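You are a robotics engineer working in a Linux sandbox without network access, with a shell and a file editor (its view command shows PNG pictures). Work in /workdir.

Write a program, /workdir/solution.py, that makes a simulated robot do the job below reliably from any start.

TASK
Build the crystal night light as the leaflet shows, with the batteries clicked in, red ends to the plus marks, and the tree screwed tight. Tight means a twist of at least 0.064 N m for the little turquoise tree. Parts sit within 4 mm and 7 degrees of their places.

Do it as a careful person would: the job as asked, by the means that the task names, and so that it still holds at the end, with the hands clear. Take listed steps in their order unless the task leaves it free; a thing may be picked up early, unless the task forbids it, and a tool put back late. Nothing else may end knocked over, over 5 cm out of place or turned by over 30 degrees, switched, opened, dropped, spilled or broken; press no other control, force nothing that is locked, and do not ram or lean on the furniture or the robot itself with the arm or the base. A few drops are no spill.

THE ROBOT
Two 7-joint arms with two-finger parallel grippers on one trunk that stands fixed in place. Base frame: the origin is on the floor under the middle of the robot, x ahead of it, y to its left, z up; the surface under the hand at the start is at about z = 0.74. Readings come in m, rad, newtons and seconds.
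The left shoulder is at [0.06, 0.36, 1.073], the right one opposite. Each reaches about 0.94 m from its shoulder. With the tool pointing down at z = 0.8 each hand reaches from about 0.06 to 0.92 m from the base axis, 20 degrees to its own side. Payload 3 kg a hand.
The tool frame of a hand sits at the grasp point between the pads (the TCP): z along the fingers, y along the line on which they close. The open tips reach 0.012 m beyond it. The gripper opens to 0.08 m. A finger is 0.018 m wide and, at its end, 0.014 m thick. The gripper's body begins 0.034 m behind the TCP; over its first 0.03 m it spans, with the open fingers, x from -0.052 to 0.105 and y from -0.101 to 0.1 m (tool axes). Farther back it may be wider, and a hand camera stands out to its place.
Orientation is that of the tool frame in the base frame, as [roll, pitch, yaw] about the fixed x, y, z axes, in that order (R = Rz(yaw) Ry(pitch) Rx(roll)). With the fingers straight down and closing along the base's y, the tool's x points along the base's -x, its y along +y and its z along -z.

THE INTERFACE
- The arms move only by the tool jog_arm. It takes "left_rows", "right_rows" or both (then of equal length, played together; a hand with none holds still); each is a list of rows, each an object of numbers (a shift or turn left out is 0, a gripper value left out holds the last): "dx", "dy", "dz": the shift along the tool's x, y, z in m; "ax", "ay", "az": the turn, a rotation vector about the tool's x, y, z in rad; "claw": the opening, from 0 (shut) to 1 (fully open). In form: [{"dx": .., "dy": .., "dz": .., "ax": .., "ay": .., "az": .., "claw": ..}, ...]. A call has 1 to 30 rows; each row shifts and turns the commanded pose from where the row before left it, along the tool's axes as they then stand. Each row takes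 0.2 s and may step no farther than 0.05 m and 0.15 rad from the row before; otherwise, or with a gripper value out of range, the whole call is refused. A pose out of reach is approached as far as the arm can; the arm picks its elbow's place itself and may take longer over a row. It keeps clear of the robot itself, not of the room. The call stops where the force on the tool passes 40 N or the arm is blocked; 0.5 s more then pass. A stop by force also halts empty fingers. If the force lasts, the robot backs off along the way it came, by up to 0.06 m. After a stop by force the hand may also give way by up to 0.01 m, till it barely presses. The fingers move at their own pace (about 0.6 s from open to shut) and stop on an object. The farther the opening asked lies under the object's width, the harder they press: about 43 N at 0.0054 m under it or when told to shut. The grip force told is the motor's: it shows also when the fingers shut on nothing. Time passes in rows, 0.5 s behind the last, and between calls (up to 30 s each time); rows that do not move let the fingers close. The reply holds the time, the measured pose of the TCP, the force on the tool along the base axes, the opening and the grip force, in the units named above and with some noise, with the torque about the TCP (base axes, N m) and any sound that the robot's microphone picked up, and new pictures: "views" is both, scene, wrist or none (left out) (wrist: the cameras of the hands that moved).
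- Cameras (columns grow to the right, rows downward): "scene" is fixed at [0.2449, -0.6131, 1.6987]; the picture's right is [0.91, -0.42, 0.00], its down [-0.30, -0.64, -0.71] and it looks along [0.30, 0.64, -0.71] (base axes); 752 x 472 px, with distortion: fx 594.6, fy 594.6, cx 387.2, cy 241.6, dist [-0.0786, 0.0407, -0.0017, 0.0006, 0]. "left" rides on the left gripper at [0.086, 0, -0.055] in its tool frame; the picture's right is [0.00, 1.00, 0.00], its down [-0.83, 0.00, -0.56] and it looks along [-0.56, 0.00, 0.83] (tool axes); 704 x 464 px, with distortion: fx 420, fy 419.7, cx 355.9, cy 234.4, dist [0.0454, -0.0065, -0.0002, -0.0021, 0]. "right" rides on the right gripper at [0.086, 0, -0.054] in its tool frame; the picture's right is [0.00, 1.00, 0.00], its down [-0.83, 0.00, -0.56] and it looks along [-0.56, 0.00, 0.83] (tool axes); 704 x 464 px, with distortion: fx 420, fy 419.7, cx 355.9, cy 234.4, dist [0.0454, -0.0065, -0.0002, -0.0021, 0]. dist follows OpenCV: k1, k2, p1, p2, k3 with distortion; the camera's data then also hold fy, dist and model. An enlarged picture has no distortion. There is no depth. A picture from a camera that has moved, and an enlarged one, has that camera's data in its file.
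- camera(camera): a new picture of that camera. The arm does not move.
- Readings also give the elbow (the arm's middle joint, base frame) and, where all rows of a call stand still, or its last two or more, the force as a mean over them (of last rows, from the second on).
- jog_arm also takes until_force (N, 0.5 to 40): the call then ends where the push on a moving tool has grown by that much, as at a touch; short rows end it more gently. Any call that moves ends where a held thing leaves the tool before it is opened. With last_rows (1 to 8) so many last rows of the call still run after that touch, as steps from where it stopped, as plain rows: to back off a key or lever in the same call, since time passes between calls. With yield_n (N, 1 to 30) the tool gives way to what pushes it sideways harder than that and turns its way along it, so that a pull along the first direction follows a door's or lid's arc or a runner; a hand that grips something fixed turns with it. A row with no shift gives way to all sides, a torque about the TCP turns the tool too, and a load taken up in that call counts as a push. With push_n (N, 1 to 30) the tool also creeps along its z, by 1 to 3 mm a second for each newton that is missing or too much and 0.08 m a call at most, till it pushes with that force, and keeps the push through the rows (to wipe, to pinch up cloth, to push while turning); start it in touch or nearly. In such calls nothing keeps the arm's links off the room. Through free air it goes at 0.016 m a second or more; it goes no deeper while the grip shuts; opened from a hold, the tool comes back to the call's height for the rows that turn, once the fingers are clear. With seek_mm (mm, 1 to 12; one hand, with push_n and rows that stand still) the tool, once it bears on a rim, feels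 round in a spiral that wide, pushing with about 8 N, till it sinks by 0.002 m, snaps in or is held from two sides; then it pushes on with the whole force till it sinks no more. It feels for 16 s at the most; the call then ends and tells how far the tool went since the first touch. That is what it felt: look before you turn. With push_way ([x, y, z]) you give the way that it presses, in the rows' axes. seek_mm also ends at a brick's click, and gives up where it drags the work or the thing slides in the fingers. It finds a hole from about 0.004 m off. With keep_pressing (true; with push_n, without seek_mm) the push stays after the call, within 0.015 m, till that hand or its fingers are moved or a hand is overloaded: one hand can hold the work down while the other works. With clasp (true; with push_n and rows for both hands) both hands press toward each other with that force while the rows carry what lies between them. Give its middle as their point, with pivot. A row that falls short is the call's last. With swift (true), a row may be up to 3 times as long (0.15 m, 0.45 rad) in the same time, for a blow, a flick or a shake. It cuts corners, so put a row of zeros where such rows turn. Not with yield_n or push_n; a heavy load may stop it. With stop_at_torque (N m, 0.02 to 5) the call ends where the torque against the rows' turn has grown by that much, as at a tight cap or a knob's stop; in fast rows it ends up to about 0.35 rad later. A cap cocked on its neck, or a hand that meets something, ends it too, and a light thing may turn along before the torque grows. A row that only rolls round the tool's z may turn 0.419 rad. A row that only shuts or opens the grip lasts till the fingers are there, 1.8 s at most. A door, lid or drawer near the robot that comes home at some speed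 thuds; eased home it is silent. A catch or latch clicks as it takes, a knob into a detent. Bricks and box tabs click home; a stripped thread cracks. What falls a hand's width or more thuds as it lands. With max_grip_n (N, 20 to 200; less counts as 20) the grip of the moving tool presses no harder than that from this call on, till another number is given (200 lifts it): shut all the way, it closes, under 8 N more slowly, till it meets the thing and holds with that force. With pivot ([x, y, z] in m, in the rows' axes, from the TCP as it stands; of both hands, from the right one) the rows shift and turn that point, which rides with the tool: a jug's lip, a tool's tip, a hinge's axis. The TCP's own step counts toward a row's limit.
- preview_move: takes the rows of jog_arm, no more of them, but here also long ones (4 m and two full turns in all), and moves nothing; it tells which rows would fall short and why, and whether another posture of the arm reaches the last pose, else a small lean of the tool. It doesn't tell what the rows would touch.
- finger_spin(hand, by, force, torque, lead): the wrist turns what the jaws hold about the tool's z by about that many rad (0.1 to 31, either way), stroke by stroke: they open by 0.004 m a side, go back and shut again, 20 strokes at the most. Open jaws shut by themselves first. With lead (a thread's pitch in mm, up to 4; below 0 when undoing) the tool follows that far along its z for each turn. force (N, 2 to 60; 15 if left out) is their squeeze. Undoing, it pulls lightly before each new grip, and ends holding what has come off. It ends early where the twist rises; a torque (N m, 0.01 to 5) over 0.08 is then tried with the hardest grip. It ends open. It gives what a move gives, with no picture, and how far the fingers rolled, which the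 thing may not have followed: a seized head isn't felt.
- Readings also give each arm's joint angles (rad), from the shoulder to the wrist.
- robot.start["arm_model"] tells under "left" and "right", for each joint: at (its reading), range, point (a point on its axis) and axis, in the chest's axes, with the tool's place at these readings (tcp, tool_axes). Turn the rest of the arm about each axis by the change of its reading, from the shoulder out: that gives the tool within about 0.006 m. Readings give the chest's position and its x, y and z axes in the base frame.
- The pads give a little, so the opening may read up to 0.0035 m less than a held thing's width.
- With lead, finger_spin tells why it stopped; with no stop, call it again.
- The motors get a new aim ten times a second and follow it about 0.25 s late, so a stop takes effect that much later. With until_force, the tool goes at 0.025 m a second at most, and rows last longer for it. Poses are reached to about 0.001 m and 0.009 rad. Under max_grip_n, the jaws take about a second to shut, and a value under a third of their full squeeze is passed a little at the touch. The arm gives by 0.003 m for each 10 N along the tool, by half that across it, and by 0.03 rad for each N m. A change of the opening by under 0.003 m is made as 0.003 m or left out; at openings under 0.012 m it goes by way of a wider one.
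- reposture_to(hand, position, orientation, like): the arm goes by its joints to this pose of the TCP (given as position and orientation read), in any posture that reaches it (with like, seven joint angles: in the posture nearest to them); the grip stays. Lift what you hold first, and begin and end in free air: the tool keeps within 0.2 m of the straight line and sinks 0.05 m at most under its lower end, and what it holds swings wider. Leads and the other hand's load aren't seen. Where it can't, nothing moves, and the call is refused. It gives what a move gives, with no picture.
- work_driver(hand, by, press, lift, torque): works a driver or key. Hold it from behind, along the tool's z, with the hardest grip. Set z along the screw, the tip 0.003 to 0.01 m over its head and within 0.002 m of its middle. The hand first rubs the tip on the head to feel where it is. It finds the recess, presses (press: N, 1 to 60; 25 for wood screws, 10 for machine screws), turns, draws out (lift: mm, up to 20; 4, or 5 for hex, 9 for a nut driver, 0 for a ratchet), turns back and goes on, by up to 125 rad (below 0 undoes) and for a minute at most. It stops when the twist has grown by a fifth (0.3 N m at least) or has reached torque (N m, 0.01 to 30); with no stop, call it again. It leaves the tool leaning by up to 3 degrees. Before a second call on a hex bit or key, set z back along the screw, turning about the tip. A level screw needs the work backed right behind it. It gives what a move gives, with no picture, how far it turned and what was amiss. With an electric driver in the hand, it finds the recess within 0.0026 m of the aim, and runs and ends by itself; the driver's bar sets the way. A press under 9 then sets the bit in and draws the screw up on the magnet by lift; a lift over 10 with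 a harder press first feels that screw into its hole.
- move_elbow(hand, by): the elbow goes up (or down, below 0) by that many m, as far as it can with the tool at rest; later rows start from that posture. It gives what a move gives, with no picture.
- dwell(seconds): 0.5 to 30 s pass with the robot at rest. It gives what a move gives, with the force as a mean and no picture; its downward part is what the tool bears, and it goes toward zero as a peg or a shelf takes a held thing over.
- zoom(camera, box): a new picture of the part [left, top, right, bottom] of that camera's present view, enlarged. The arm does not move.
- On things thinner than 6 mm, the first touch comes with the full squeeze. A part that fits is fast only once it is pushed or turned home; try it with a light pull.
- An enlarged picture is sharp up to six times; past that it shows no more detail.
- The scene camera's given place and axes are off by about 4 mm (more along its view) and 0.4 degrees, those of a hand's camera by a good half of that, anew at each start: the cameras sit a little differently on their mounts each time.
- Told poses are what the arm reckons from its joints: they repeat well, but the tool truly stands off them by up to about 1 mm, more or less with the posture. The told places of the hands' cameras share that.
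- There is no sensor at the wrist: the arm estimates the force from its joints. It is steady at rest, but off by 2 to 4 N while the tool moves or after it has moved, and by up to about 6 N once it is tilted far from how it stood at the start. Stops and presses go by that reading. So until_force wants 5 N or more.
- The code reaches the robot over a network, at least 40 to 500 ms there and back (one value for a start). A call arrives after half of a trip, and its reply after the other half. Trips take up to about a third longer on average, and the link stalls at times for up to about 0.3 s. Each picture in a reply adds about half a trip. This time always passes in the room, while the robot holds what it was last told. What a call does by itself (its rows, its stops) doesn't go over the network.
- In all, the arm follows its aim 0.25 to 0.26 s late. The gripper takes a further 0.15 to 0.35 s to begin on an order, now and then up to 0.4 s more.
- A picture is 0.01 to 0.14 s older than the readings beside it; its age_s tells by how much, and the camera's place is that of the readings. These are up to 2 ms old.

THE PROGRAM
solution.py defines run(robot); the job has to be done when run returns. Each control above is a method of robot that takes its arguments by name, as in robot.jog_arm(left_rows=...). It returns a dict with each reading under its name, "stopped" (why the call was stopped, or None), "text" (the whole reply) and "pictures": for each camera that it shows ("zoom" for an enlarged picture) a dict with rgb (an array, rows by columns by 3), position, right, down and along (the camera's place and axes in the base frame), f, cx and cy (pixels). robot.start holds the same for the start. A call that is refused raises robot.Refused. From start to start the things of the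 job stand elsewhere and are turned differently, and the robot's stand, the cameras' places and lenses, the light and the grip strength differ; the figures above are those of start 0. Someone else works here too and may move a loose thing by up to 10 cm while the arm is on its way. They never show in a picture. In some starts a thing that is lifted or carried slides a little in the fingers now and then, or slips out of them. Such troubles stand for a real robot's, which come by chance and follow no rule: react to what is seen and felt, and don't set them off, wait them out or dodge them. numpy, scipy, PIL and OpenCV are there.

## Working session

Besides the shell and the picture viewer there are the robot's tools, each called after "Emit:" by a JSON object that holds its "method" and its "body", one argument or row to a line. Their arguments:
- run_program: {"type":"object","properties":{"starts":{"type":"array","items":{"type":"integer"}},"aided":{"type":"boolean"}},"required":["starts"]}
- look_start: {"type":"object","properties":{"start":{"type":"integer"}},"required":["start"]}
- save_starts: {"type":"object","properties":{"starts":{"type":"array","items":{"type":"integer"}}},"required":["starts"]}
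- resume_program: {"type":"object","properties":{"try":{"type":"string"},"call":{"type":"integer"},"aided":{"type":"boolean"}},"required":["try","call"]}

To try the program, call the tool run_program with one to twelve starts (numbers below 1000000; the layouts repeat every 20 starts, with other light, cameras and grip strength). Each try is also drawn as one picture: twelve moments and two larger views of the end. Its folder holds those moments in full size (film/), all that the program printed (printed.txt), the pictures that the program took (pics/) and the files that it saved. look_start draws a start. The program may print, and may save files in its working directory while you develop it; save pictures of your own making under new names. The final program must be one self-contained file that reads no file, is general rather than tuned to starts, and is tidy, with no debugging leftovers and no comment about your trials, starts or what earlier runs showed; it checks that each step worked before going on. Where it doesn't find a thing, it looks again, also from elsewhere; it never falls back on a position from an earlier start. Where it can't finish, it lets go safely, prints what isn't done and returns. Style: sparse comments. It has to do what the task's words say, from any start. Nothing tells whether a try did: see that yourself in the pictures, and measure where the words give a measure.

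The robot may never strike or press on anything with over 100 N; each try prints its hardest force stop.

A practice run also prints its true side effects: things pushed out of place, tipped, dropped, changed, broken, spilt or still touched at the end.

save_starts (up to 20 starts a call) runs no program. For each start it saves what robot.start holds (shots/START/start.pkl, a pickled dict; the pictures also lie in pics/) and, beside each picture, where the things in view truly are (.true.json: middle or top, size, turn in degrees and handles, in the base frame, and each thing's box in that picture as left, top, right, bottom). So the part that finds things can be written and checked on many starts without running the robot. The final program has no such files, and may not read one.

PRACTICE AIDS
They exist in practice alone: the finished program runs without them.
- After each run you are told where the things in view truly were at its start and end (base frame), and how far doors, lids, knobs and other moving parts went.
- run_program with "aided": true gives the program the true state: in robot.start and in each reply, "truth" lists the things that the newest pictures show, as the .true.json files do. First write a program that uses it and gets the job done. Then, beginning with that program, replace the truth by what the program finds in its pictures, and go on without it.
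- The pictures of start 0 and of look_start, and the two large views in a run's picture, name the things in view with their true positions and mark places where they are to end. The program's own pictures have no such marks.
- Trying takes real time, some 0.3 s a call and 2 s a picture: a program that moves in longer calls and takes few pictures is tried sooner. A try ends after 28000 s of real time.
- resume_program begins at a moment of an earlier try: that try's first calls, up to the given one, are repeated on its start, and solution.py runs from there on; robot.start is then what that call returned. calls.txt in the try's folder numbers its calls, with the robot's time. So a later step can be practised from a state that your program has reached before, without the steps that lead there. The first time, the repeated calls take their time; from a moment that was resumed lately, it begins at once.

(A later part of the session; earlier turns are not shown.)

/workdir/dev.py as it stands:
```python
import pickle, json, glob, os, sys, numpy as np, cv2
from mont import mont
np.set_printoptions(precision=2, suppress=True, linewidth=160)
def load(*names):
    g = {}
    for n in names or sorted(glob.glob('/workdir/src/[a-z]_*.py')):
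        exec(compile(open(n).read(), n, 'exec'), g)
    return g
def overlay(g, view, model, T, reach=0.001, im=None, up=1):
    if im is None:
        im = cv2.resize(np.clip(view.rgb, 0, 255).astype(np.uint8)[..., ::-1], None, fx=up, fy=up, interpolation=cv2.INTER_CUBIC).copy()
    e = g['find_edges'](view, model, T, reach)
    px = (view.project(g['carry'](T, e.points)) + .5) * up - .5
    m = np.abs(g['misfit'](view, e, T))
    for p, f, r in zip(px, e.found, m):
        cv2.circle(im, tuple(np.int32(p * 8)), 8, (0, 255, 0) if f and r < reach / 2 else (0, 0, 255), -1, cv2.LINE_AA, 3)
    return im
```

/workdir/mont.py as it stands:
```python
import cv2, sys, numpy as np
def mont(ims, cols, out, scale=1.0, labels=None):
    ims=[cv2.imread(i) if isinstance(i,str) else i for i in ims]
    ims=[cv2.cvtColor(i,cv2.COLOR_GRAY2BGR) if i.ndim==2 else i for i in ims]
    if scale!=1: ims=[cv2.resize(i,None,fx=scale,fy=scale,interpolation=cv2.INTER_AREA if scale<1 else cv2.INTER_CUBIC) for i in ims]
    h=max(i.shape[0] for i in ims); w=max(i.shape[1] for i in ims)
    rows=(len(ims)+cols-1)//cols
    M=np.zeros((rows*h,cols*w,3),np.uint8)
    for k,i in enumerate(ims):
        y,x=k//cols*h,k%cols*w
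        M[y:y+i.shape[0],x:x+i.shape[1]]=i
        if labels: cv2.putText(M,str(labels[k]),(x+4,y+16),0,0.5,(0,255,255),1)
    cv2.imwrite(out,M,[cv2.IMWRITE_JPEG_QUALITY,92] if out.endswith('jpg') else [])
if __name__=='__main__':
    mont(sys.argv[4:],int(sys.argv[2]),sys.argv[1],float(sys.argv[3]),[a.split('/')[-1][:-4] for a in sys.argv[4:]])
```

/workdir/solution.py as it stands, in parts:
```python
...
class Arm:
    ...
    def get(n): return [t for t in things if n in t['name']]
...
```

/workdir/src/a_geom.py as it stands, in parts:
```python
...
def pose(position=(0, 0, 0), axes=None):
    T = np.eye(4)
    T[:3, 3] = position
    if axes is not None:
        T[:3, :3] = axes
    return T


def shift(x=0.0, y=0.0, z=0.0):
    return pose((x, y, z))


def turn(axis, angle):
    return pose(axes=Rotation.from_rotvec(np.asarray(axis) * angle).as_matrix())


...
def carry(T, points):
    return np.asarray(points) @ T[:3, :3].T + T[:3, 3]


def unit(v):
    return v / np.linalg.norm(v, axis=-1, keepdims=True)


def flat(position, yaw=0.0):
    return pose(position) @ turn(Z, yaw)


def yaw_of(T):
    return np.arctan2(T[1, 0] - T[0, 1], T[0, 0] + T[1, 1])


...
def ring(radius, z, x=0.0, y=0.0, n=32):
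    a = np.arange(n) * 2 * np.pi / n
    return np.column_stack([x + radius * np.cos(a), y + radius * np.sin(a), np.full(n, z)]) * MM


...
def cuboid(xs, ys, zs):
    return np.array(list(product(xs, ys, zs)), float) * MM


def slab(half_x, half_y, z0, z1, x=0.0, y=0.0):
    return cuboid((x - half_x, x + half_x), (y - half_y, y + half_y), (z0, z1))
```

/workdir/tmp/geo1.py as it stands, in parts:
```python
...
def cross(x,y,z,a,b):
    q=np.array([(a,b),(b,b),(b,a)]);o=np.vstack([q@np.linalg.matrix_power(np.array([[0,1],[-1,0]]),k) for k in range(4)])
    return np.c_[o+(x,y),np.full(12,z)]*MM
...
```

View /workdir/tmp/a.jpg

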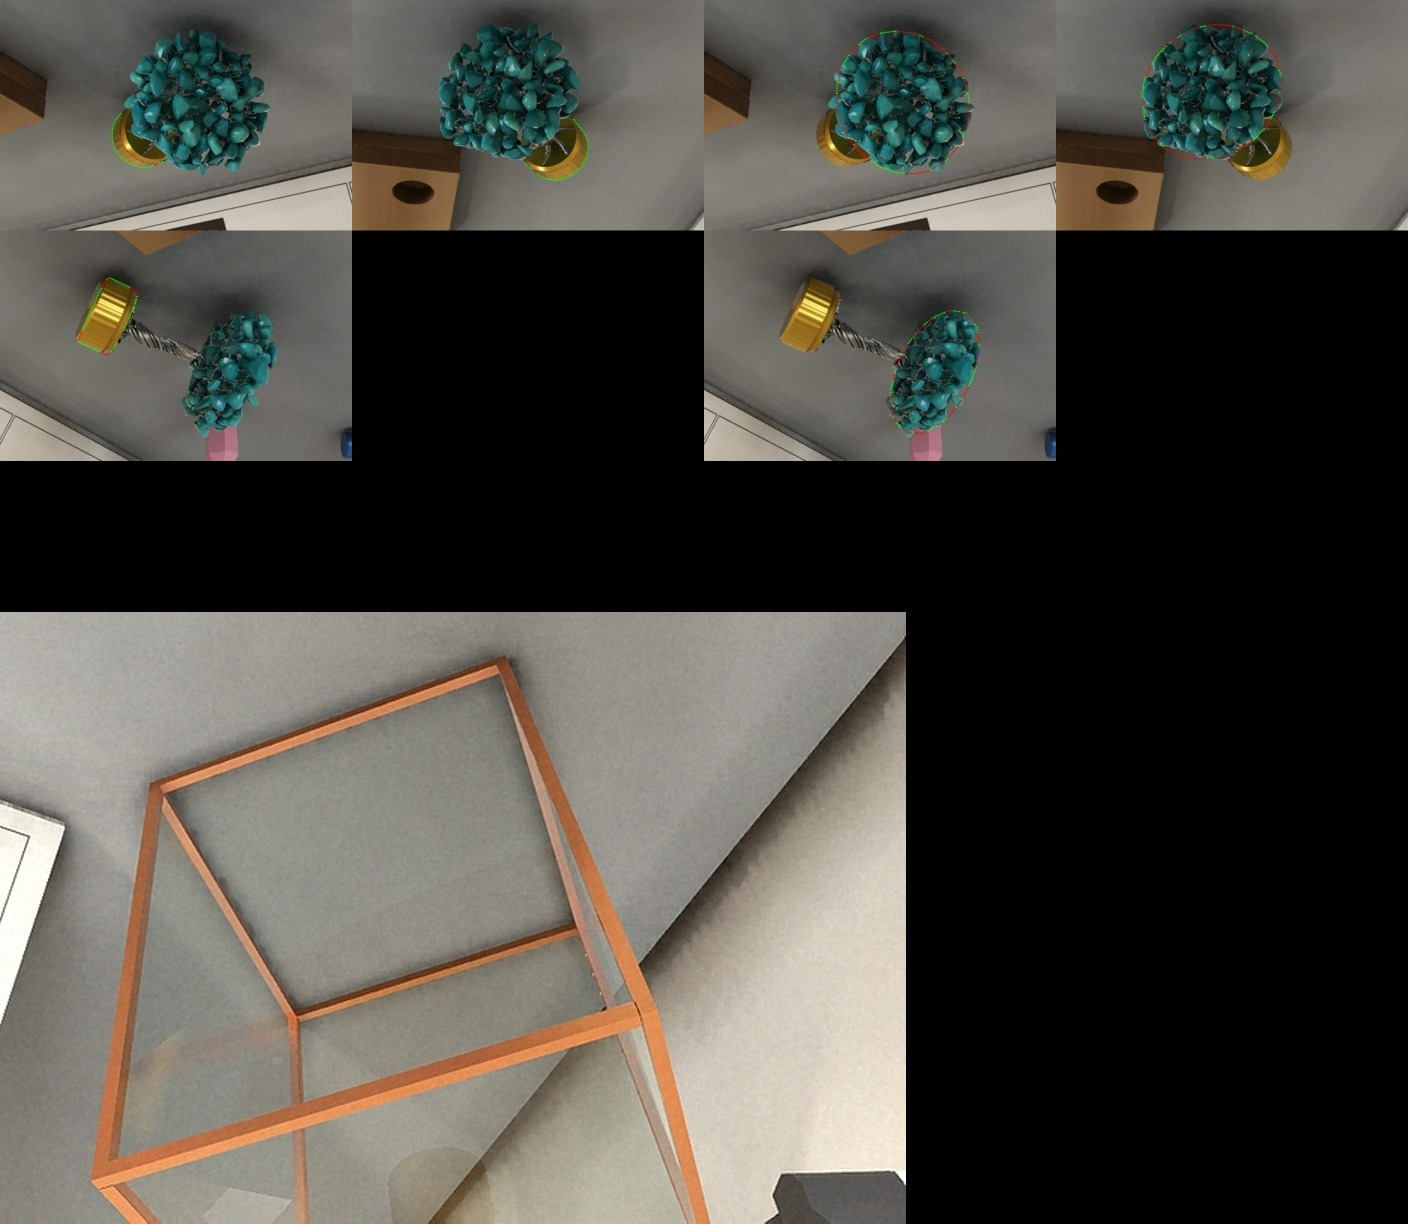

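```bash
cd /workdir
cat > src/c_parts.py <<'E'

# ---------------------------------------------------------------- the kit (sizes in mm)

# shapes: what shows in pictures; solids: boxes to keep clear of; grip: squeeze in N.
Kind = namedtuple('Kind', 'name shapes solids grip')
BAYS = (0, -30, 30)
PINS = ((39, 18), (39, -18), (-39, -18))
SOCKETS = tuple(product((-33, 33), repeat=2))


def plus_mark(x, y, z):
    arm = np.array([(5.5, 1.25), (1.25, 1.25), (1.25, 5.5)])
    xy = np.vstack([arm @ np.linalg.matrix_power([[0, 1], [-1, 0]], k) for k in range(4)])
    return np.column_stack([xy + (x, y), np.full(12, z)]) * MM


def make_base():
    shapes = [Shape(slab(65.3, 65.3, 0.7, 16.7), 'wood'),
              Shape(np.vstack([slab(48.2, 48.2, 16.7, 19.5), slab(45.5, 45.5, 19.5, 21.7)]), 'cool')]
    solids = [slab(66, 66, 0, 16.7), slab(48.5, 48.5, 0, 21.7)]
    for y in BAYS:
        shapes += [Shape(plus_mark(37.4, y + 0.9, 21.7), 'red', loop=True),
                   Shape(slab(4.25, 1, 21.7, 21.7, -37.2, y), 'light')]
        for side in (-1, 1):
            shapes += [Shape(slab(1.45, 5.9, 21.7, 34.7, side * 27.6, y), None, True),
                       Shape(slab(1.45, 5.9, 34.7, 34.8, side * 27.6, y), 'light', True)]
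            solids += [slab(3, 10.5, 0, 31, side * 17, y), slab(1.5, 6, 0, 34.7, side * 27.6, y)]
    for x, y in PINS:
        shapes += [Shape(rod(3.95, 21.7, 41.4, x, y, 16), 'brass', True),
                   Shape(rod(2, 41.4, 48, x, y, 8), None, True)]
        solids.append(slab(4, 4, 0, 48, x, y))
    shapes.append(Shape(rod(4, 21.7, 41.4, -39, 18, 12), None, True))
    return Kind('base', shapes, solids + [slab(4, 4, 0, 41.4, -39, 18)], 0)


def make_board():
    shapes = [Shape(slab(44.8, 39.7, 0, 1.9), 'green'), Shape(slab(12.7, 8.5, 1.9, 11.8), 'dark', True)]
    shapes += [Shape(ring(5.2, 1.9, x, y), 'gold') for x, y in PINS]
    shapes += [Shape(slab(3.45, 3.45, 1.9, 3.2, x, y), 'gold', True) for x, y in SOCKETS]
    return Kind('board', shapes, [slab(45, 40, 0, 2), slab(13, 9, 0, 12)], 30)


def make_cover():
    shapes = [Shape(slab(53.9, 53.9, 37.6, 49.5), 'white'), Shape(rod(11.9, 49.5, 61.8), 'brass', True),
              Shape(rod(3, 61.8, 71, n=8), None, True)]
    shapes += [Shape(ring(8.5, 49.5, x, y), 'dark') for x, y in SOCKETS]
    return Kind('cover', shapes, [slab(54, 54, 0, 49.5), slab(11, 11, 0, 62), slab(3, 3, 0, 71)], 60)


def make_case():
    shapes = [Shape(rod(11.6, 150.5, 163.5), 'brass', True)]
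    for a in (-56.6, 56.6):
        for z in (0, 141.2):
            shapes += [Shape(slab(55, 1.6, z, z + 3.3, 0, a), 'copper', True),
                       Shape(slab(1.6, 55, z, z + 3.3, a, 0), 'copper', True)]
        shapes += [Shape(slab(1.65, 1.65, 0, 144.5, a, b), 'copper', True) for b in (-56.7, 56.7)]
    return Kind('case', shapes, [slab(58.3, 58.3, 0, 144.5), slab(11, 11, 0, 164)], 60)


def make_tree():
    crown = np.vstack([ring(24.5 * np.cos(a), 56.3 + 12 * np.sin(a), n=20) for a in np.linspace(-1.4, 1.4, 7)])
    shapes = [Shape(rod(12.7, 0.4, 11.6), 'brass', True), Shape(crown, 'teal', True),
              Shape(rod(3.5, 12, 46, n=8), None, True)]
    return Kind('tree', shapes, [slab(12, 12, 0, 12), slab(4, 4, 0, 50), slab(24, 24, 44, 69)], 40)


BASE, BOARD, COVER, CASE, TREE = make_base(), make_board(), make_cover(), make_case(), make_tree()
BATTERY = Kind('battery', [Shape(rod(7.16, -25.2, 12.5), 'blue', True), Shape(rod(7.16, 12.5, 23.5), 'red', True),
                           Shape(rod(2.7, 23.5, 25.2, n=8), None, True)], [slab(7, 7, -25.2, 25.2)], 40)
CRYSTAL = Kind('crystal', [Shape(np.vstack([rod(8, 0.3, 27, n=6), ring(0.5, 37.2, n=6)]), 'pink', True)],
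               [slab(7.5, 7.5, 0, 38)], 30)

# The leaflet leans back from the middle of its lower edge.
LEAFLET_LEAN = 28 * DEG
LEAFLET = Kind('leaflet', [Shape(cuboid([0], (-210, 210), (2, 300)), 'light')],
               [cuboid((0, 30), (-212, 212), (-20, 302))], 0)

E
cat > src/d_arm.py <<'E'

# ---------------------------------------------------------------- the arm

DOWN = turn(Y, np.pi)
CAMERA = pose((0.086, 0, -0.055)) @ turn(Y, -34.2 * DEG) @ turn(Z, np.pi / 2)
TIP = 11 * MM


def skin(box, spacing):
    """Points on the faces of a box."""
    low, high = box.min(0), box.max(0)
    grid = np.array(list(product(*[np.linspace(a, b, int(np.ceil((b - a) / spacing)) + 1)
                                   for a, b in zip(low, high)])))
    return grid[(np.isclose(grid, low) | np.isclose(grid, high)).any(1)]


def finger_boxes(width):
    inner = width / 2 / MM
    return [cuboid(xs, (side * (inner + a), side * (inner + b)), zs) for side in (-1, 1)
            for xs, a, b, zs in (((-9, 9), 0, 14, (-8, TIP / MM)), ((-10, 10), 9, 21, (-17, -8)),
                                 ((-11, 11), 11, 27, (-36, -17)))]


def hand_balls(width):
    """The hand as rows of x, y, z and the room that each point wants."""
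    pieces = [(skin(box, 6 * MM), 0.8 * MM) for box in finger_boxes(width)]
    pieces += [(skin(cuboid((-21, 21), (-99, 99), (-37, -37)), 7.5 * MM), 3.5 * MM),
               (skin(cuboid((-23, 23), (-102, 102), (-150, -50)), 20 * MM), 4 * MM),
               (skin(cuboid((-52, -30), (-17, 17), (-83, -46)), 12 * MM), 3 * MM),
               (carry(CAMERA, skin(cuboid((-17, 17), (-12, 12), (-25, 1)), 12 * MM)), 4 * MM),
               (np.array([(0, 0, -z) for z in (0.135, 0.16, 0.19, 0.22, 0.245)]), 56 * MM)]
    return np.vstack([np.column_stack([points, np.full(len(points), room)]) for points, room in pieces])


class Chain:
    """Kinematics of the left arm, for many postures at once."""

    def __init__(self, start):
        model = start['arm_model']['left']
        chest = pose(start['chest position'], np.transpose(start['chest axes']))
        self.rest = np.array(model['at'])
        self.low, self.high = np.transpose(model['range'])
        self.points = carry(chest, model['point'])
        self.axes = unit(np.array(model['axis']) @ chest[:3, :3].T)
        self.tool = chest @ pose(model['tcp'], Rotation.from_matrix(np.transpose(model['tool_axes'])).as_matrix())
        shoulder, upper, elbow, wrist = self.points[[0, 2, 3, 4]]
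        hinge, back, side = self.axes[3:6]
        balls = [(3, (shoulder + upper) / 2, 75), (3, upper, 70), (3, elbow + 0.055 * hinge, 75),
                 (3, elbow - 0.055 * hinge, 75), (4, wrist + 0.37 * back, 75), (4, wrist + 0.3 * back, 72),
                 (5, wrist + 0.22 * back, 68), (5, wrist + 0.15 * back - 0.065 * side, 55),
                 (5, wrist + 0.07 * back - 0.085 * side, 52), (5, wrist - 0.075 * side, 66), (5, wrist, 66)]
        self.ball_links, self.ball_points, radii = map(np.array, zip(*balls))
        self.ball_radii = radii * MM

    def links(self, q):
        frames = [np.tile(np.eye(4), (len(q), 1, 1))]
        for point, axis, angle in zip(self.points, self.axes, (q - self.rest).T):
            joint = frames[0].copy()
            joint[:, :3, :3] = Rotation.from_rotvec(angle[:, None] * axis).as_matrix()
            joint[:, :3, 3] = point - joint[:, :3, :3] @ point
            frames.append(frames[-1] @ joint)
        return np.stack(frames, 1)

    def tools(self, q):
        return self.links(q)[:, 7] @ self.tool

    def balls(self, q):
        links = self.links(q)[:, self.ball_links]
        return np.einsum('nkij,kj->nki', links[..., :3, :3], self.ball_points) + links[..., :3, 3]

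    def solve(self, targets, q, rounds=25):
        """Postures near q that reach the targets, and which of them do."""
        for _ in range(rounds):
            links = self.links(q)
            tools = links[:, 7] @ self.tool
            twist = Rotation.from_matrix(targets[:, :3, :3] @ tools[:, :3, :3].swapaxes(1, 2)).as_rotvec()
            error = np.hstack([targets[:, :3, 3] - tools[:, :3, 3], 0.25 * twist])
            axes = np.einsum('nkij,kj->nki', links[:, :7, :3, :3], self.axes)
            points = np.einsum('nkij,kj->nki', links[:, :7, :3, :3], self.points) + links[:, :7, :3, 3]
            J = np.concatenate([np.cross(axes, tools[:, None, :3, 3] - points), 0.25 * axes], 2)
            ease = np.clip(np.minimum(q - self.low, self.high - q) / 0.5, 0.15, 1)[..., None] ** 2
            step = (ease * J @ np.linalg.solve(J.swapaxes(1, 2) @ (ease * J) + 1e-4 * np.eye(6), error[..., None]))[..., 0]
            step /= np.maximum(np.abs(step).max(1, keepdims=True) / 0.4, 1)
            q = np.clip(q + step, self.low + 0.06, self.high - 0.06)
        return q, np.linalg.norm(error, axis=1) < 0.5 * MM

    def seeds(self, target):
        """Postures to start from: the elbow up, or swung toward the middle or away from it."""
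        offset = target[:3, 3] - self.points[0]
        bearing = np.arctan2(offset[1], offset[0])
        roll = (yaw_of(target @ DOWN) - bearing + 0.8 + np.pi) % (2 * np.pi) - np.pi - 0.8
        return np.array([(a - bearing, b, c, 2.2, d, 1.0, roll + e) for a, b, c, d, e in (
            (0, 0.2, 0, 0, 0), (0.9, 0.5, -0.7, 0.4, 0), (1.4, 0.8, -1.3, 0.9, -0.4), (1.7, 1.2, -1.6, 1.3, -0.6),
            (-0.7, 0.4, 0.6, -0.3, 0))])

    def strain(self, q):
        room = np.minimum(q - self.low, self.high - q) - (0, 0, 0, 0, 0, 0.25, 0)
        lift = self.balls(q)[:, 2:4, 2].mean(1) - self.points[0, 2]
        return 2 * np.exp(-room / 0.15).sum(1) + 2 * np.exp(-(q[:, 3] - 0.45) / 0.2) + 3 * (0.33 - lift)

E
cat > src/e4.py <<'E'
import pickle
def run(robot):
    chain = Chain(robot.start)
    out = dict(truth=robot.start.get('truth'), pics=[], start={k: v for k, v in robot.start.items() if k != 'pictures'})
    e = lambda T: dict(position=T[:3, 3].tolist(), orientation=Rotation.from_matrix(T[:3, :3]).as_euler('xyz').tolist())
    robot.reposture_to(hand='right', **e(shift(0.38, -0.48, 1.12) @ DOWN))
    for x, y, pitch in ((0.5, 0.36, 25), (0.37, 0.32, 0), (0.37, 0.05, 0), (0.52, 0.05, 15)):
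        T = shift(x, y, 1.19) @ turn(Y, (34.2 - pitch) * DEG) @ DOWN @ pose(-CAMERA[:3, 3])
        s = chain.seeds(T)
        q, ok = chain.solve(np.tile(T, (len(s), 1, 1)), s)
        k = np.argmin(chain.strain(q) + 100 * ~ok)
        r = robot.reposture_to(hand='left', like=q[k].tolist(), **e(T))
        r = robot.jog_arm(left_rows=[{}], views='wrist')
        print(ok, np.round(np.array(r['left_joint angles']) - q[k], 2), r['time_s'])
        out['pics'].append(r['pictures']['left'])
        out['truth'] = out['truth'] + r['truth']
    pickle.dump(out, open('pics.pkl', 'wb'))
E
cat src/[a-d]_*.py src/e4.py > solution.py; python3 - <<'E'
from dev import *
g=load(); globals().update({k:v for k,v in g.items() if not k.startswith('__')})
s=pickle.load(open('shots/0/start.pkl','rb'))
c=Chain(s)
print(CAMERA, len(hand_balls(0.03)))
for q,p in [([0.236,0.543,0.019,1.901,0.14,1.279,0.175],[0.543,0.209,0.8401]),([1.614,0.159,-0.789,2.576,-0.929,0.421,2.039],[0.3871,0.0413,0.8675])]:
    print((c.tools(np.array([q]))[0,:3,3]-p)*1000)
for p,yaw in [((.5,.1,.76),0),((.279,.361,.755),0),((.279,.361,.755),-90),((.279,.361,.755),90),((.284,.378,.8),-90),((.84,.4,.9),90),((.68,-.13,.76),-40),((.247,.255,.755),-21)]:
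    T=flat(p,yaw*DEG)@DOWN; sd=c.seeds(T); q,ok=c.solve(np.tile(T,(5,1,1)),sd)
    print(p,yaw,ok); 
    for a,b,st in zip(q[ok],c.balls(q[ok]),c.strain(q[ok])): print('   ',a,b[2:4].mean(0),round(st,2))
E
```

```text
[[ 0.   -0.83 -0.56  0.09]
 [ 1.    0.    0.    0.  ]
 [ 0.   -0.56  0.83 -0.06]
 [ 0.    0.    0.    1.  ]] 943
[-0.59 -0.35 -0.54]
[-0.13  0.18 -0.62]
(0.5, 0.1, 0.76) 0 [ True  True  True  True  True]
    [ 0.53  0.51  0.    2.32 -0.    0.31  0.53] [0.26 0.24 1.31] 0.33
    [ 1.11  0.6  -0.49  2.27  0.71  0.42  0.03] [0.2  0.16 1.29] 0.36
    [ 1.56  0.88 -0.93  2.21  1.21  0.72 -0.25] [0.13 0.09 1.24] 0.52
    [ 1.77  1.2  -1.16  2.19  1.48  1.04 -0.32] [0.07 0.04 1.16] 0.81
    [ 0.06  0.57  0.39  2.29 -0.59  0.38  0.95] [0.29 0.31 1.3 ] 0.35
(0.279, 0.361, 0.755) 0 [False  True  True False False]
    [ 0.42  0.32 -0.07  2.84  2.15  0.03 -1.8 ] [0.22 0.29 1.35] 0.91
    [ 1.52  0.55 -0.95  2.96  1.9   0.46 -1.28] [0.14 0.16 1.32] 1.45
(0.279, 0.361, 0.755) -90 [False  True  True False False]
    [ 0.43  0.32 -0.08  2.84  2.15  0.03 -3.37] [0.22 0.29 1.35] 1.22
    [ 1.52  0.55 -0.95  2.96  1.9   0.46 -2.85] [0.14 0.16 1.32] 1.46
(0.279, 0.361, 0.755) 90 [False  True  True False False]
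    [ 0.42  0.32 -0.07  2.84  2.15  0.03 -0.23] [0.22 0.29 1.35] 0.91
    [ 1.52  0.55 -0.95  2.96  1.9   0.46  0.29] [0.14 0.16 1.32] 1.45
(0.284, 0.378, 0.8) -90 [False False False False False]
(0.84, 0.4, 0.9) 90 [ True  True  True  True  True]
    [-0.05  0.97  0.    1.   -0.    1.17  1.52] [0.37 0.38 1.18] 0.85
    [ 0.26  1.06 -0.59  0.98  0.54  1.23  1.32] [0.37 0.32 1.17] 0.89
    [ 0.41  1.2  -0.96  0.95  0.9   1.34  1.22] [0.37 0.3  1.14] 1.01
    [ 0.47  1.32 -1.21  0.94  1.15  1.44  1.18] [0.37 0.29 1.12] 1.16
    [-0.32  1.04  0.5   0.99 -0.46  1.21  1.69] [0.37 0.42 1.17] 1.01
(0.68, -0.13, 0.76) -40 [ True  True  True  True  True]
    [ 0.67  1.29  0.    0.79 -0.    1.06 -0.03] [0.32 0.16 1.08] 1.46
    [ 0.9   1.36 -0.53  0.76  0.58  1.13 -0.2 ] [0.29 0.13 1.07] 1.61
    [ 1.    1.46 -0.86  0.73  0.93  1.21 -0.27] [0.28 0.12 1.06] 1.88
    [ 1.05  1.53 -1.07  0.72  1.16  1.28 -0.3 ] [0.28 0.12 1.05] 2.17
    [ 0.47  1.34  0.45  0.77 -0.49  1.11  0.12] [0.33 0.18 1.07] 1.57
(0.247, 0.255, 0.755) -21 [False  True  True False False]
    [ 0.98  0.32 -0.11  2.85  2.17  0.04 -1.66] [0.17 0.22 1.35] 0.93
    [ 2.06  0.55 -0.95  2.97  1.92  0.47 -1.13] [0.02 0.15 1.32] 1.54
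```

```bash
cd /workdir; ls; ls src runs; wc -l src/*.py; cat src/a_geom.py src/b_vision.py
```

```text
dev.py
mont.py
pics
runs
shots
solution.py
src
start0
tmp
runs:
002_start4
003_start19
004_start12
005_start12

src:
a_geom.py
b_vision.py
c_parts.py
d_arm.py
e1.py
e2.py
e3.py
e4.py
explore_lib.py
   96 src/a_geom.py
  174 src/b_vision.py
   77 src/c_parts.py
  100 src/d_arm.py
   28 src/e1.py
   44 src/e2.py
   47 src/e3.py
   17 src/e4.py
   61 src/explore_lib.py
  644 total
"""Builds the crystal night light with the left arm and its hand camera."""
from collections import namedtuple
from itertools import product

import cv2
import numpy as np
from scipy.ndimage import gaussian_filter1d
from scipy.optimize import least_squares
from scipy.spatial.transform import Rotation

MM = 0.001
DEG = np.pi / 180
X, Y, Z = np.eye(3)


class Trouble(Exception):
    """A step did not work."""


# ---------------------------------------------------------------- geometry

def pose(position=(0, 0, 0), axes=None):
    T = np.eye(4)
    T[:3, 3] = position
    if axes is not None:
        T[:3, :3] = axes
    return T


def shift(x=0.0, y=0.0, z=0.0):
    return pose((x, y, z))


def turn(axis, angle):
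    return pose(axes=Rotation.from_rotvec(np.asarray(axis) * angle).as_matrix())


def nudge(step):
    return pose(step[:3], Rotation.from_rotvec(step[3:]).as_matrix())


def step_of(T):
    return np.r_[T[:3, 3], Rotation.from_matrix(T[:3, :3]).as_rotvec()]


def inv(T):
    return pose(-T[:3, :3].T @ T[:3, 3], T[:3, :3].T)


def carry(T, points):
    return np.asarray(points) @ T[:3, :3].T + T[:3, 3]


def unit(v):
    return v / np.linalg.norm(v, axis=-1, keepdims=True)


def flat(position, yaw=0.0):
    return pose(position) @ turn(Z, yaw)


def yaw_of(T):
    return np.arctan2(T[1, 0] - T[0, 1], T[0, 0] + T[1, 1])


def lean_of(T):
    return np.arccos(np.clip(T[2, 2], -1, 1))


def along(position, axis):
    """A pose whose z is the axis and whose y is level."""
    z = unit(np.asarray(axis, float))
    y = unit(np.cross(Z, z)) if abs(z[2]) < 0.9999 else Y
    return pose(position, np.column_stack([np.cross(y, z), y, z]))


def apart(A, B):
    return np.linalg.norm(A[:3, 3] - B[:3, 3])


def ring(radius, z, x=0.0, y=0.0, n=32):
    a = np.arange(n) * 2 * np.pi / n
    return np.column_stack([x + radius * np.cos(a), y + radius * np.sin(a), np.full(n, z)]) * MM


def rod(radius, z0, z1, x=0.0, y=0.0, n=32):
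    return np.vstack([ring(radius, z0, x, y, n), ring(radius, z1, x, y, n)])


def cuboid(xs, ys, zs):
    return np.array(list(product(xs, ys, zs)), float) * MM


def slab(half_x, half_y, z0, z1, x=0.0, y=0.0):
    return cuboid((x - half_x, x + half_x), (y - half_y, y + half_y), (z0, z1))


# ---------------------------------------------------------------- pictures

# Colour mixes that rise where a picture passes into a shape of that colour.
TONES = {
    'light': (0.33, 0.34, 0.33), 'dark': (-0.33, -0.34, -0.33), 'white': (0, 0, 1),
    'blue': (-1, 0, 1), 'red': (1, -0.7, -0.3), 'green': (-0.8, 1, -0.2),
    'pink': (0.8, -1.6, 0.8), 'teal': (-1, 0.7, 0.3), 'brass': (0.4, 0.6, -1),
    'wood': (1, 0, -1), 'cool': (-1, 0, 1), 'copper': (1, -0.8, -0.2), 'gold': (1, 0, 0),
}

# A convex shape (or, with loop, an outline in order). Solid ones hide what lies behind them.
Shape = namedtuple('Shape', 'points tone solid loop', defaults=(False, False))
Edges = namedtuple('Edges', 'points normals targets found shapes')


class View:
    """A picture, free of distortion and colour cast, with its camera's place."""

    def __init__(self, picture, mount, gains):
        axes = np.column_stack([picture['right'], picture['down'], picture['along']])
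        self.told = pose(picture['position'], Rotation.from_matrix(axes).as_matrix())
        self.T = self.told @ mount
        self.f = picture['f']
        self.centre = np.array([picture['cx'], picture['cy']]) - 0.5
        rgb = np.asarray(picture['rgb'], np.float32)
        if picture.get('dist') is not None:
            K = np.array([[self.f, 0, self.centre[0]], [0, self.f, self.centre[1]], [0, 0, 1]])
            lens = K.copy()
            lens[1, 1] = picture.get('fy', self.f)
            maps = cv2.initUndistortRectifyMap(lens, np.asarray(picture['dist'], float), None, K,
                                               rgb.shape[1::-1], cv2.CV_32FC1)
            rgb = cv2.remap(rgb, *maps, cv2.INTER_CUBIC, borderMode=cv2.BORDER_REPLICATE)
        self.rgb = cv2.GaussianBlur(rgb, (0, 0), 0.8) * np.float32(gains)
        self.hidden = np.zeros(rgb.shape[:2], np.uint8)
        self.tones = {}

    def tone(self, name):
        if name not in self.tones:
            self.tones[name] = self.rgb @ np.float32(TONES[name])
        return self.tones[name]

    def depth(self, points):
        return (points - self.T[:3, 3]) @ self.T[:3, 2]

    def project(self, points):
        c = (points - self.T[:3, 3]) @ self.T[:3, :3]
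        return self.f * c[..., :2] / np.maximum(c[..., 2:], 0.01) + self.centre

    def rays(self, pixels):
        d = (np.asarray(pixels, float) - self.centre) / self.f
        return np.concatenate([d, np.ones_like(d[..., :1])], -1) @ self.T[:3, :3].T

    def on_plane(self, pixels, z):
        rays = self.rays(pixels)
        return self.T[:3, 3] + rays * (z - self.T[2, 3]) / np.minimum(rays[..., 2:], -0.02)

    def paint(self, mask, points, grow=3):
        if self.depth(points).max() > 0.02:
            hull = cv2.convexHull(np.int32(np.clip(self.project(points), -9000, 9000)))
            cv2.fillConvexPoly(mask, hull, 1)
            cv2.polylines(mask, [hull], True, 1, 2 * grow + 1)

    def hide(self, points, grow=3):
        self.paint(self.hidden, points, grow)

    def sees(self, pixels, mask=None, border=4):
        mask = self.hidden if mask is None else mask
        h, w = mask.shape
        u, v = np.int32(np.clip(pixels, -1, 9000)).T
        inside = (u >= border) & (u < w - border) & (v >= border) & (v < h - border)
        return inside & (mask[np.clip(v, 0, h - 1), np.clip(u, 0, w - 1)] == 0)


def outline(view, shape, T, spacing):
    """Points along a shape's outline in a view: in the part's frame, as pixels, and their normals."""
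    world = carry(T, shape.points)
    pixels = view.project(world)
    order = np.arange(len(pixels)) if shape.loop else \
        cv2.convexHull(np.float32(pixels), returnPoints=False).ravel()
    a, b = order, np.roll(order, -1)
    sides = pixels[b] - pixels[a]
    lengths = np.linalg.norm(sides, axis=1) + 1e-9
    ends = np.cumsum(lengths)
    n = int(np.clip(ends[-1] / spacing, 12, 240))
    s = (np.arange(n) + 0.5) * ends[-1] / n
    k = np.searchsorted(ends, s)
    t = (1 - (ends[k] - s) / lengths[k])[:, None]
    sense = np.sign(np.sum(pixels[a, 0] * sides[:, 1] - pixels[a, 1] * sides[:, 0])) or 1
    normals = sense * sides[k, ::-1] * (1, -1) / lengths[k, None]
    points = shape.points[a[k]] * (1 - t) + shape.points[b[k]] * t
    return points, view.project(carry(T, points)), normals


def find_edges(view, model, T, reach, spacing=5):
    """Looks, across the model's visible outline, for the colour steps that belong there."""
    distance = max(np.linalg.norm(T[:3, 3] - view.T[:3, 3]), 0.05)
    span = int(np.clip(reach * view.f / distance, 2, 60))
    offsets = np.arange(-span - 4, span + 5, dtype=np.float32)
    favour = 1 - 0.5 * (offsets[4:-4] / span) ** 2
    ranks = [(not s.solid, np.linalg.norm(carry(T, s.points.mean(0)) - view.T[:3, 3])) for s in model]
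    mask = view.hidden.copy()
    found = []
    for i in sorted(range(len(model)), key=ranks.__getitem__):
        shape = model[i]
        if shape.tone and view.depth(carry(T, shape.points)).min() > 0.02:
            points, pixels, normals = outline(view, shape, T, spacing)
            seen = view.sees(pixels, mask)
            points, pixels, normals = points[seen], pixels[seen], normals[seen]
            if len(points):
                lines = np.float32(pixels[:, None] + offsets[None, :, None] * normals[:, None])
                profile = cv2.remap(view.tone(shape.tone), lines[..., 0], lines[..., 1],
                                    cv2.INTER_LINEAR, borderMode=cv2.BORDER_REPLICATE)
                fall = -gaussian_filter1d(profile, 1.0, order=1)
                rows = np.arange(len(points))
                k = np.argmax(fall[:, 4:-4] * favour, 1) + 4
                before, peak, after = fall[rows, k - 1], fall[rows, k], fall[rows, k + 1]
                fine = np.clip(0.5 * (after - before) / np.maximum(2 * peak - before - after, 1e-6), -1, 1)
                strong = (peak > max(2.0, 0.2 * np.percentile(peak, 75))) & (np.abs(fine) < 1)
                targets = np.sum(pixels * normals, 1) + offsets[k] + fine
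                found.append((points, normals, targets, strong, np.full(len(points), i)))
        if shape.solid:
            view.paint(mask, carry(T, shape.points), 2)
    if not found:
        return Edges(np.zeros((0, 3)), np.zeros((0, 2)), np.zeros(0), np.zeros(0, bool), np.zeros(0, int))
    return Edges(*map(np.concatenate, zip(*found)))


def misfit(view, edges, T):
    """How far each found edge lies from the model's, in m across the view."""
    world = carry(T, edges.points)
    pixels = np.sum(view.project(world) * edges.normals, 1) - edges.targets
    return pixels * view.depth(world) / view.f


def agreement(views, model, T, tolerance):
    """The share of the visible outline that is found where it should be, and that outline's size."""
    good = []
    for view in views:
        edges = find_edges(view, model, T, 2 * tolerance)
        good.append(edges.found & (np.abs(misfit(view, edges, T)) < tolerance))
    good = np.concatenate(good)
    return good.sum() / (len(good) + 8), len(good)


def fit(views, model, T, play, reaches=(4 * MM, 2 * MM, MM, 0.6 * MM)):
    """Moves the model onto its edges. play: how far it is likely to be off, along and about its axes."""
    play = np.asarray(play, float)
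    free = np.flatnonzero(play)
    amount = np.zeros(len(free))

    def placed(a):
        step = np.zeros(6)
        step[free] = a * play[free]
        return T @ nudge(step)

    for reach in reaches:
        sets = [(view, find_edges(view, model, placed(amount), reach)) for view in views]

        def errors(a):
            here = placed(a)
            return np.concatenate([misfit(view, edges, here)[edges.found] for view, edges in sets])

        e = errors(amount)
        if len(e) < 6:
            break
        J = np.column_stack([(errors(amount + d) - e) / 1e-3 for d in np.eye(len(free)) * 1e-3])
        change = np.zeros(len(free))
        for scale in reach * np.array([1, 0.6, 0.4, 0.3, 0.25, 0.25, 0.25]):
            weights = (1 + ((e + J @ change) / scale) ** 2) ** -2 / (4 * scale) ** 2
            change = -np.linalg.solve((J.T * weights) @ J + np.eye(len(free)), (J.T * weights) @ e + amount)
        amount = amount + change
    return placed(amount)
```

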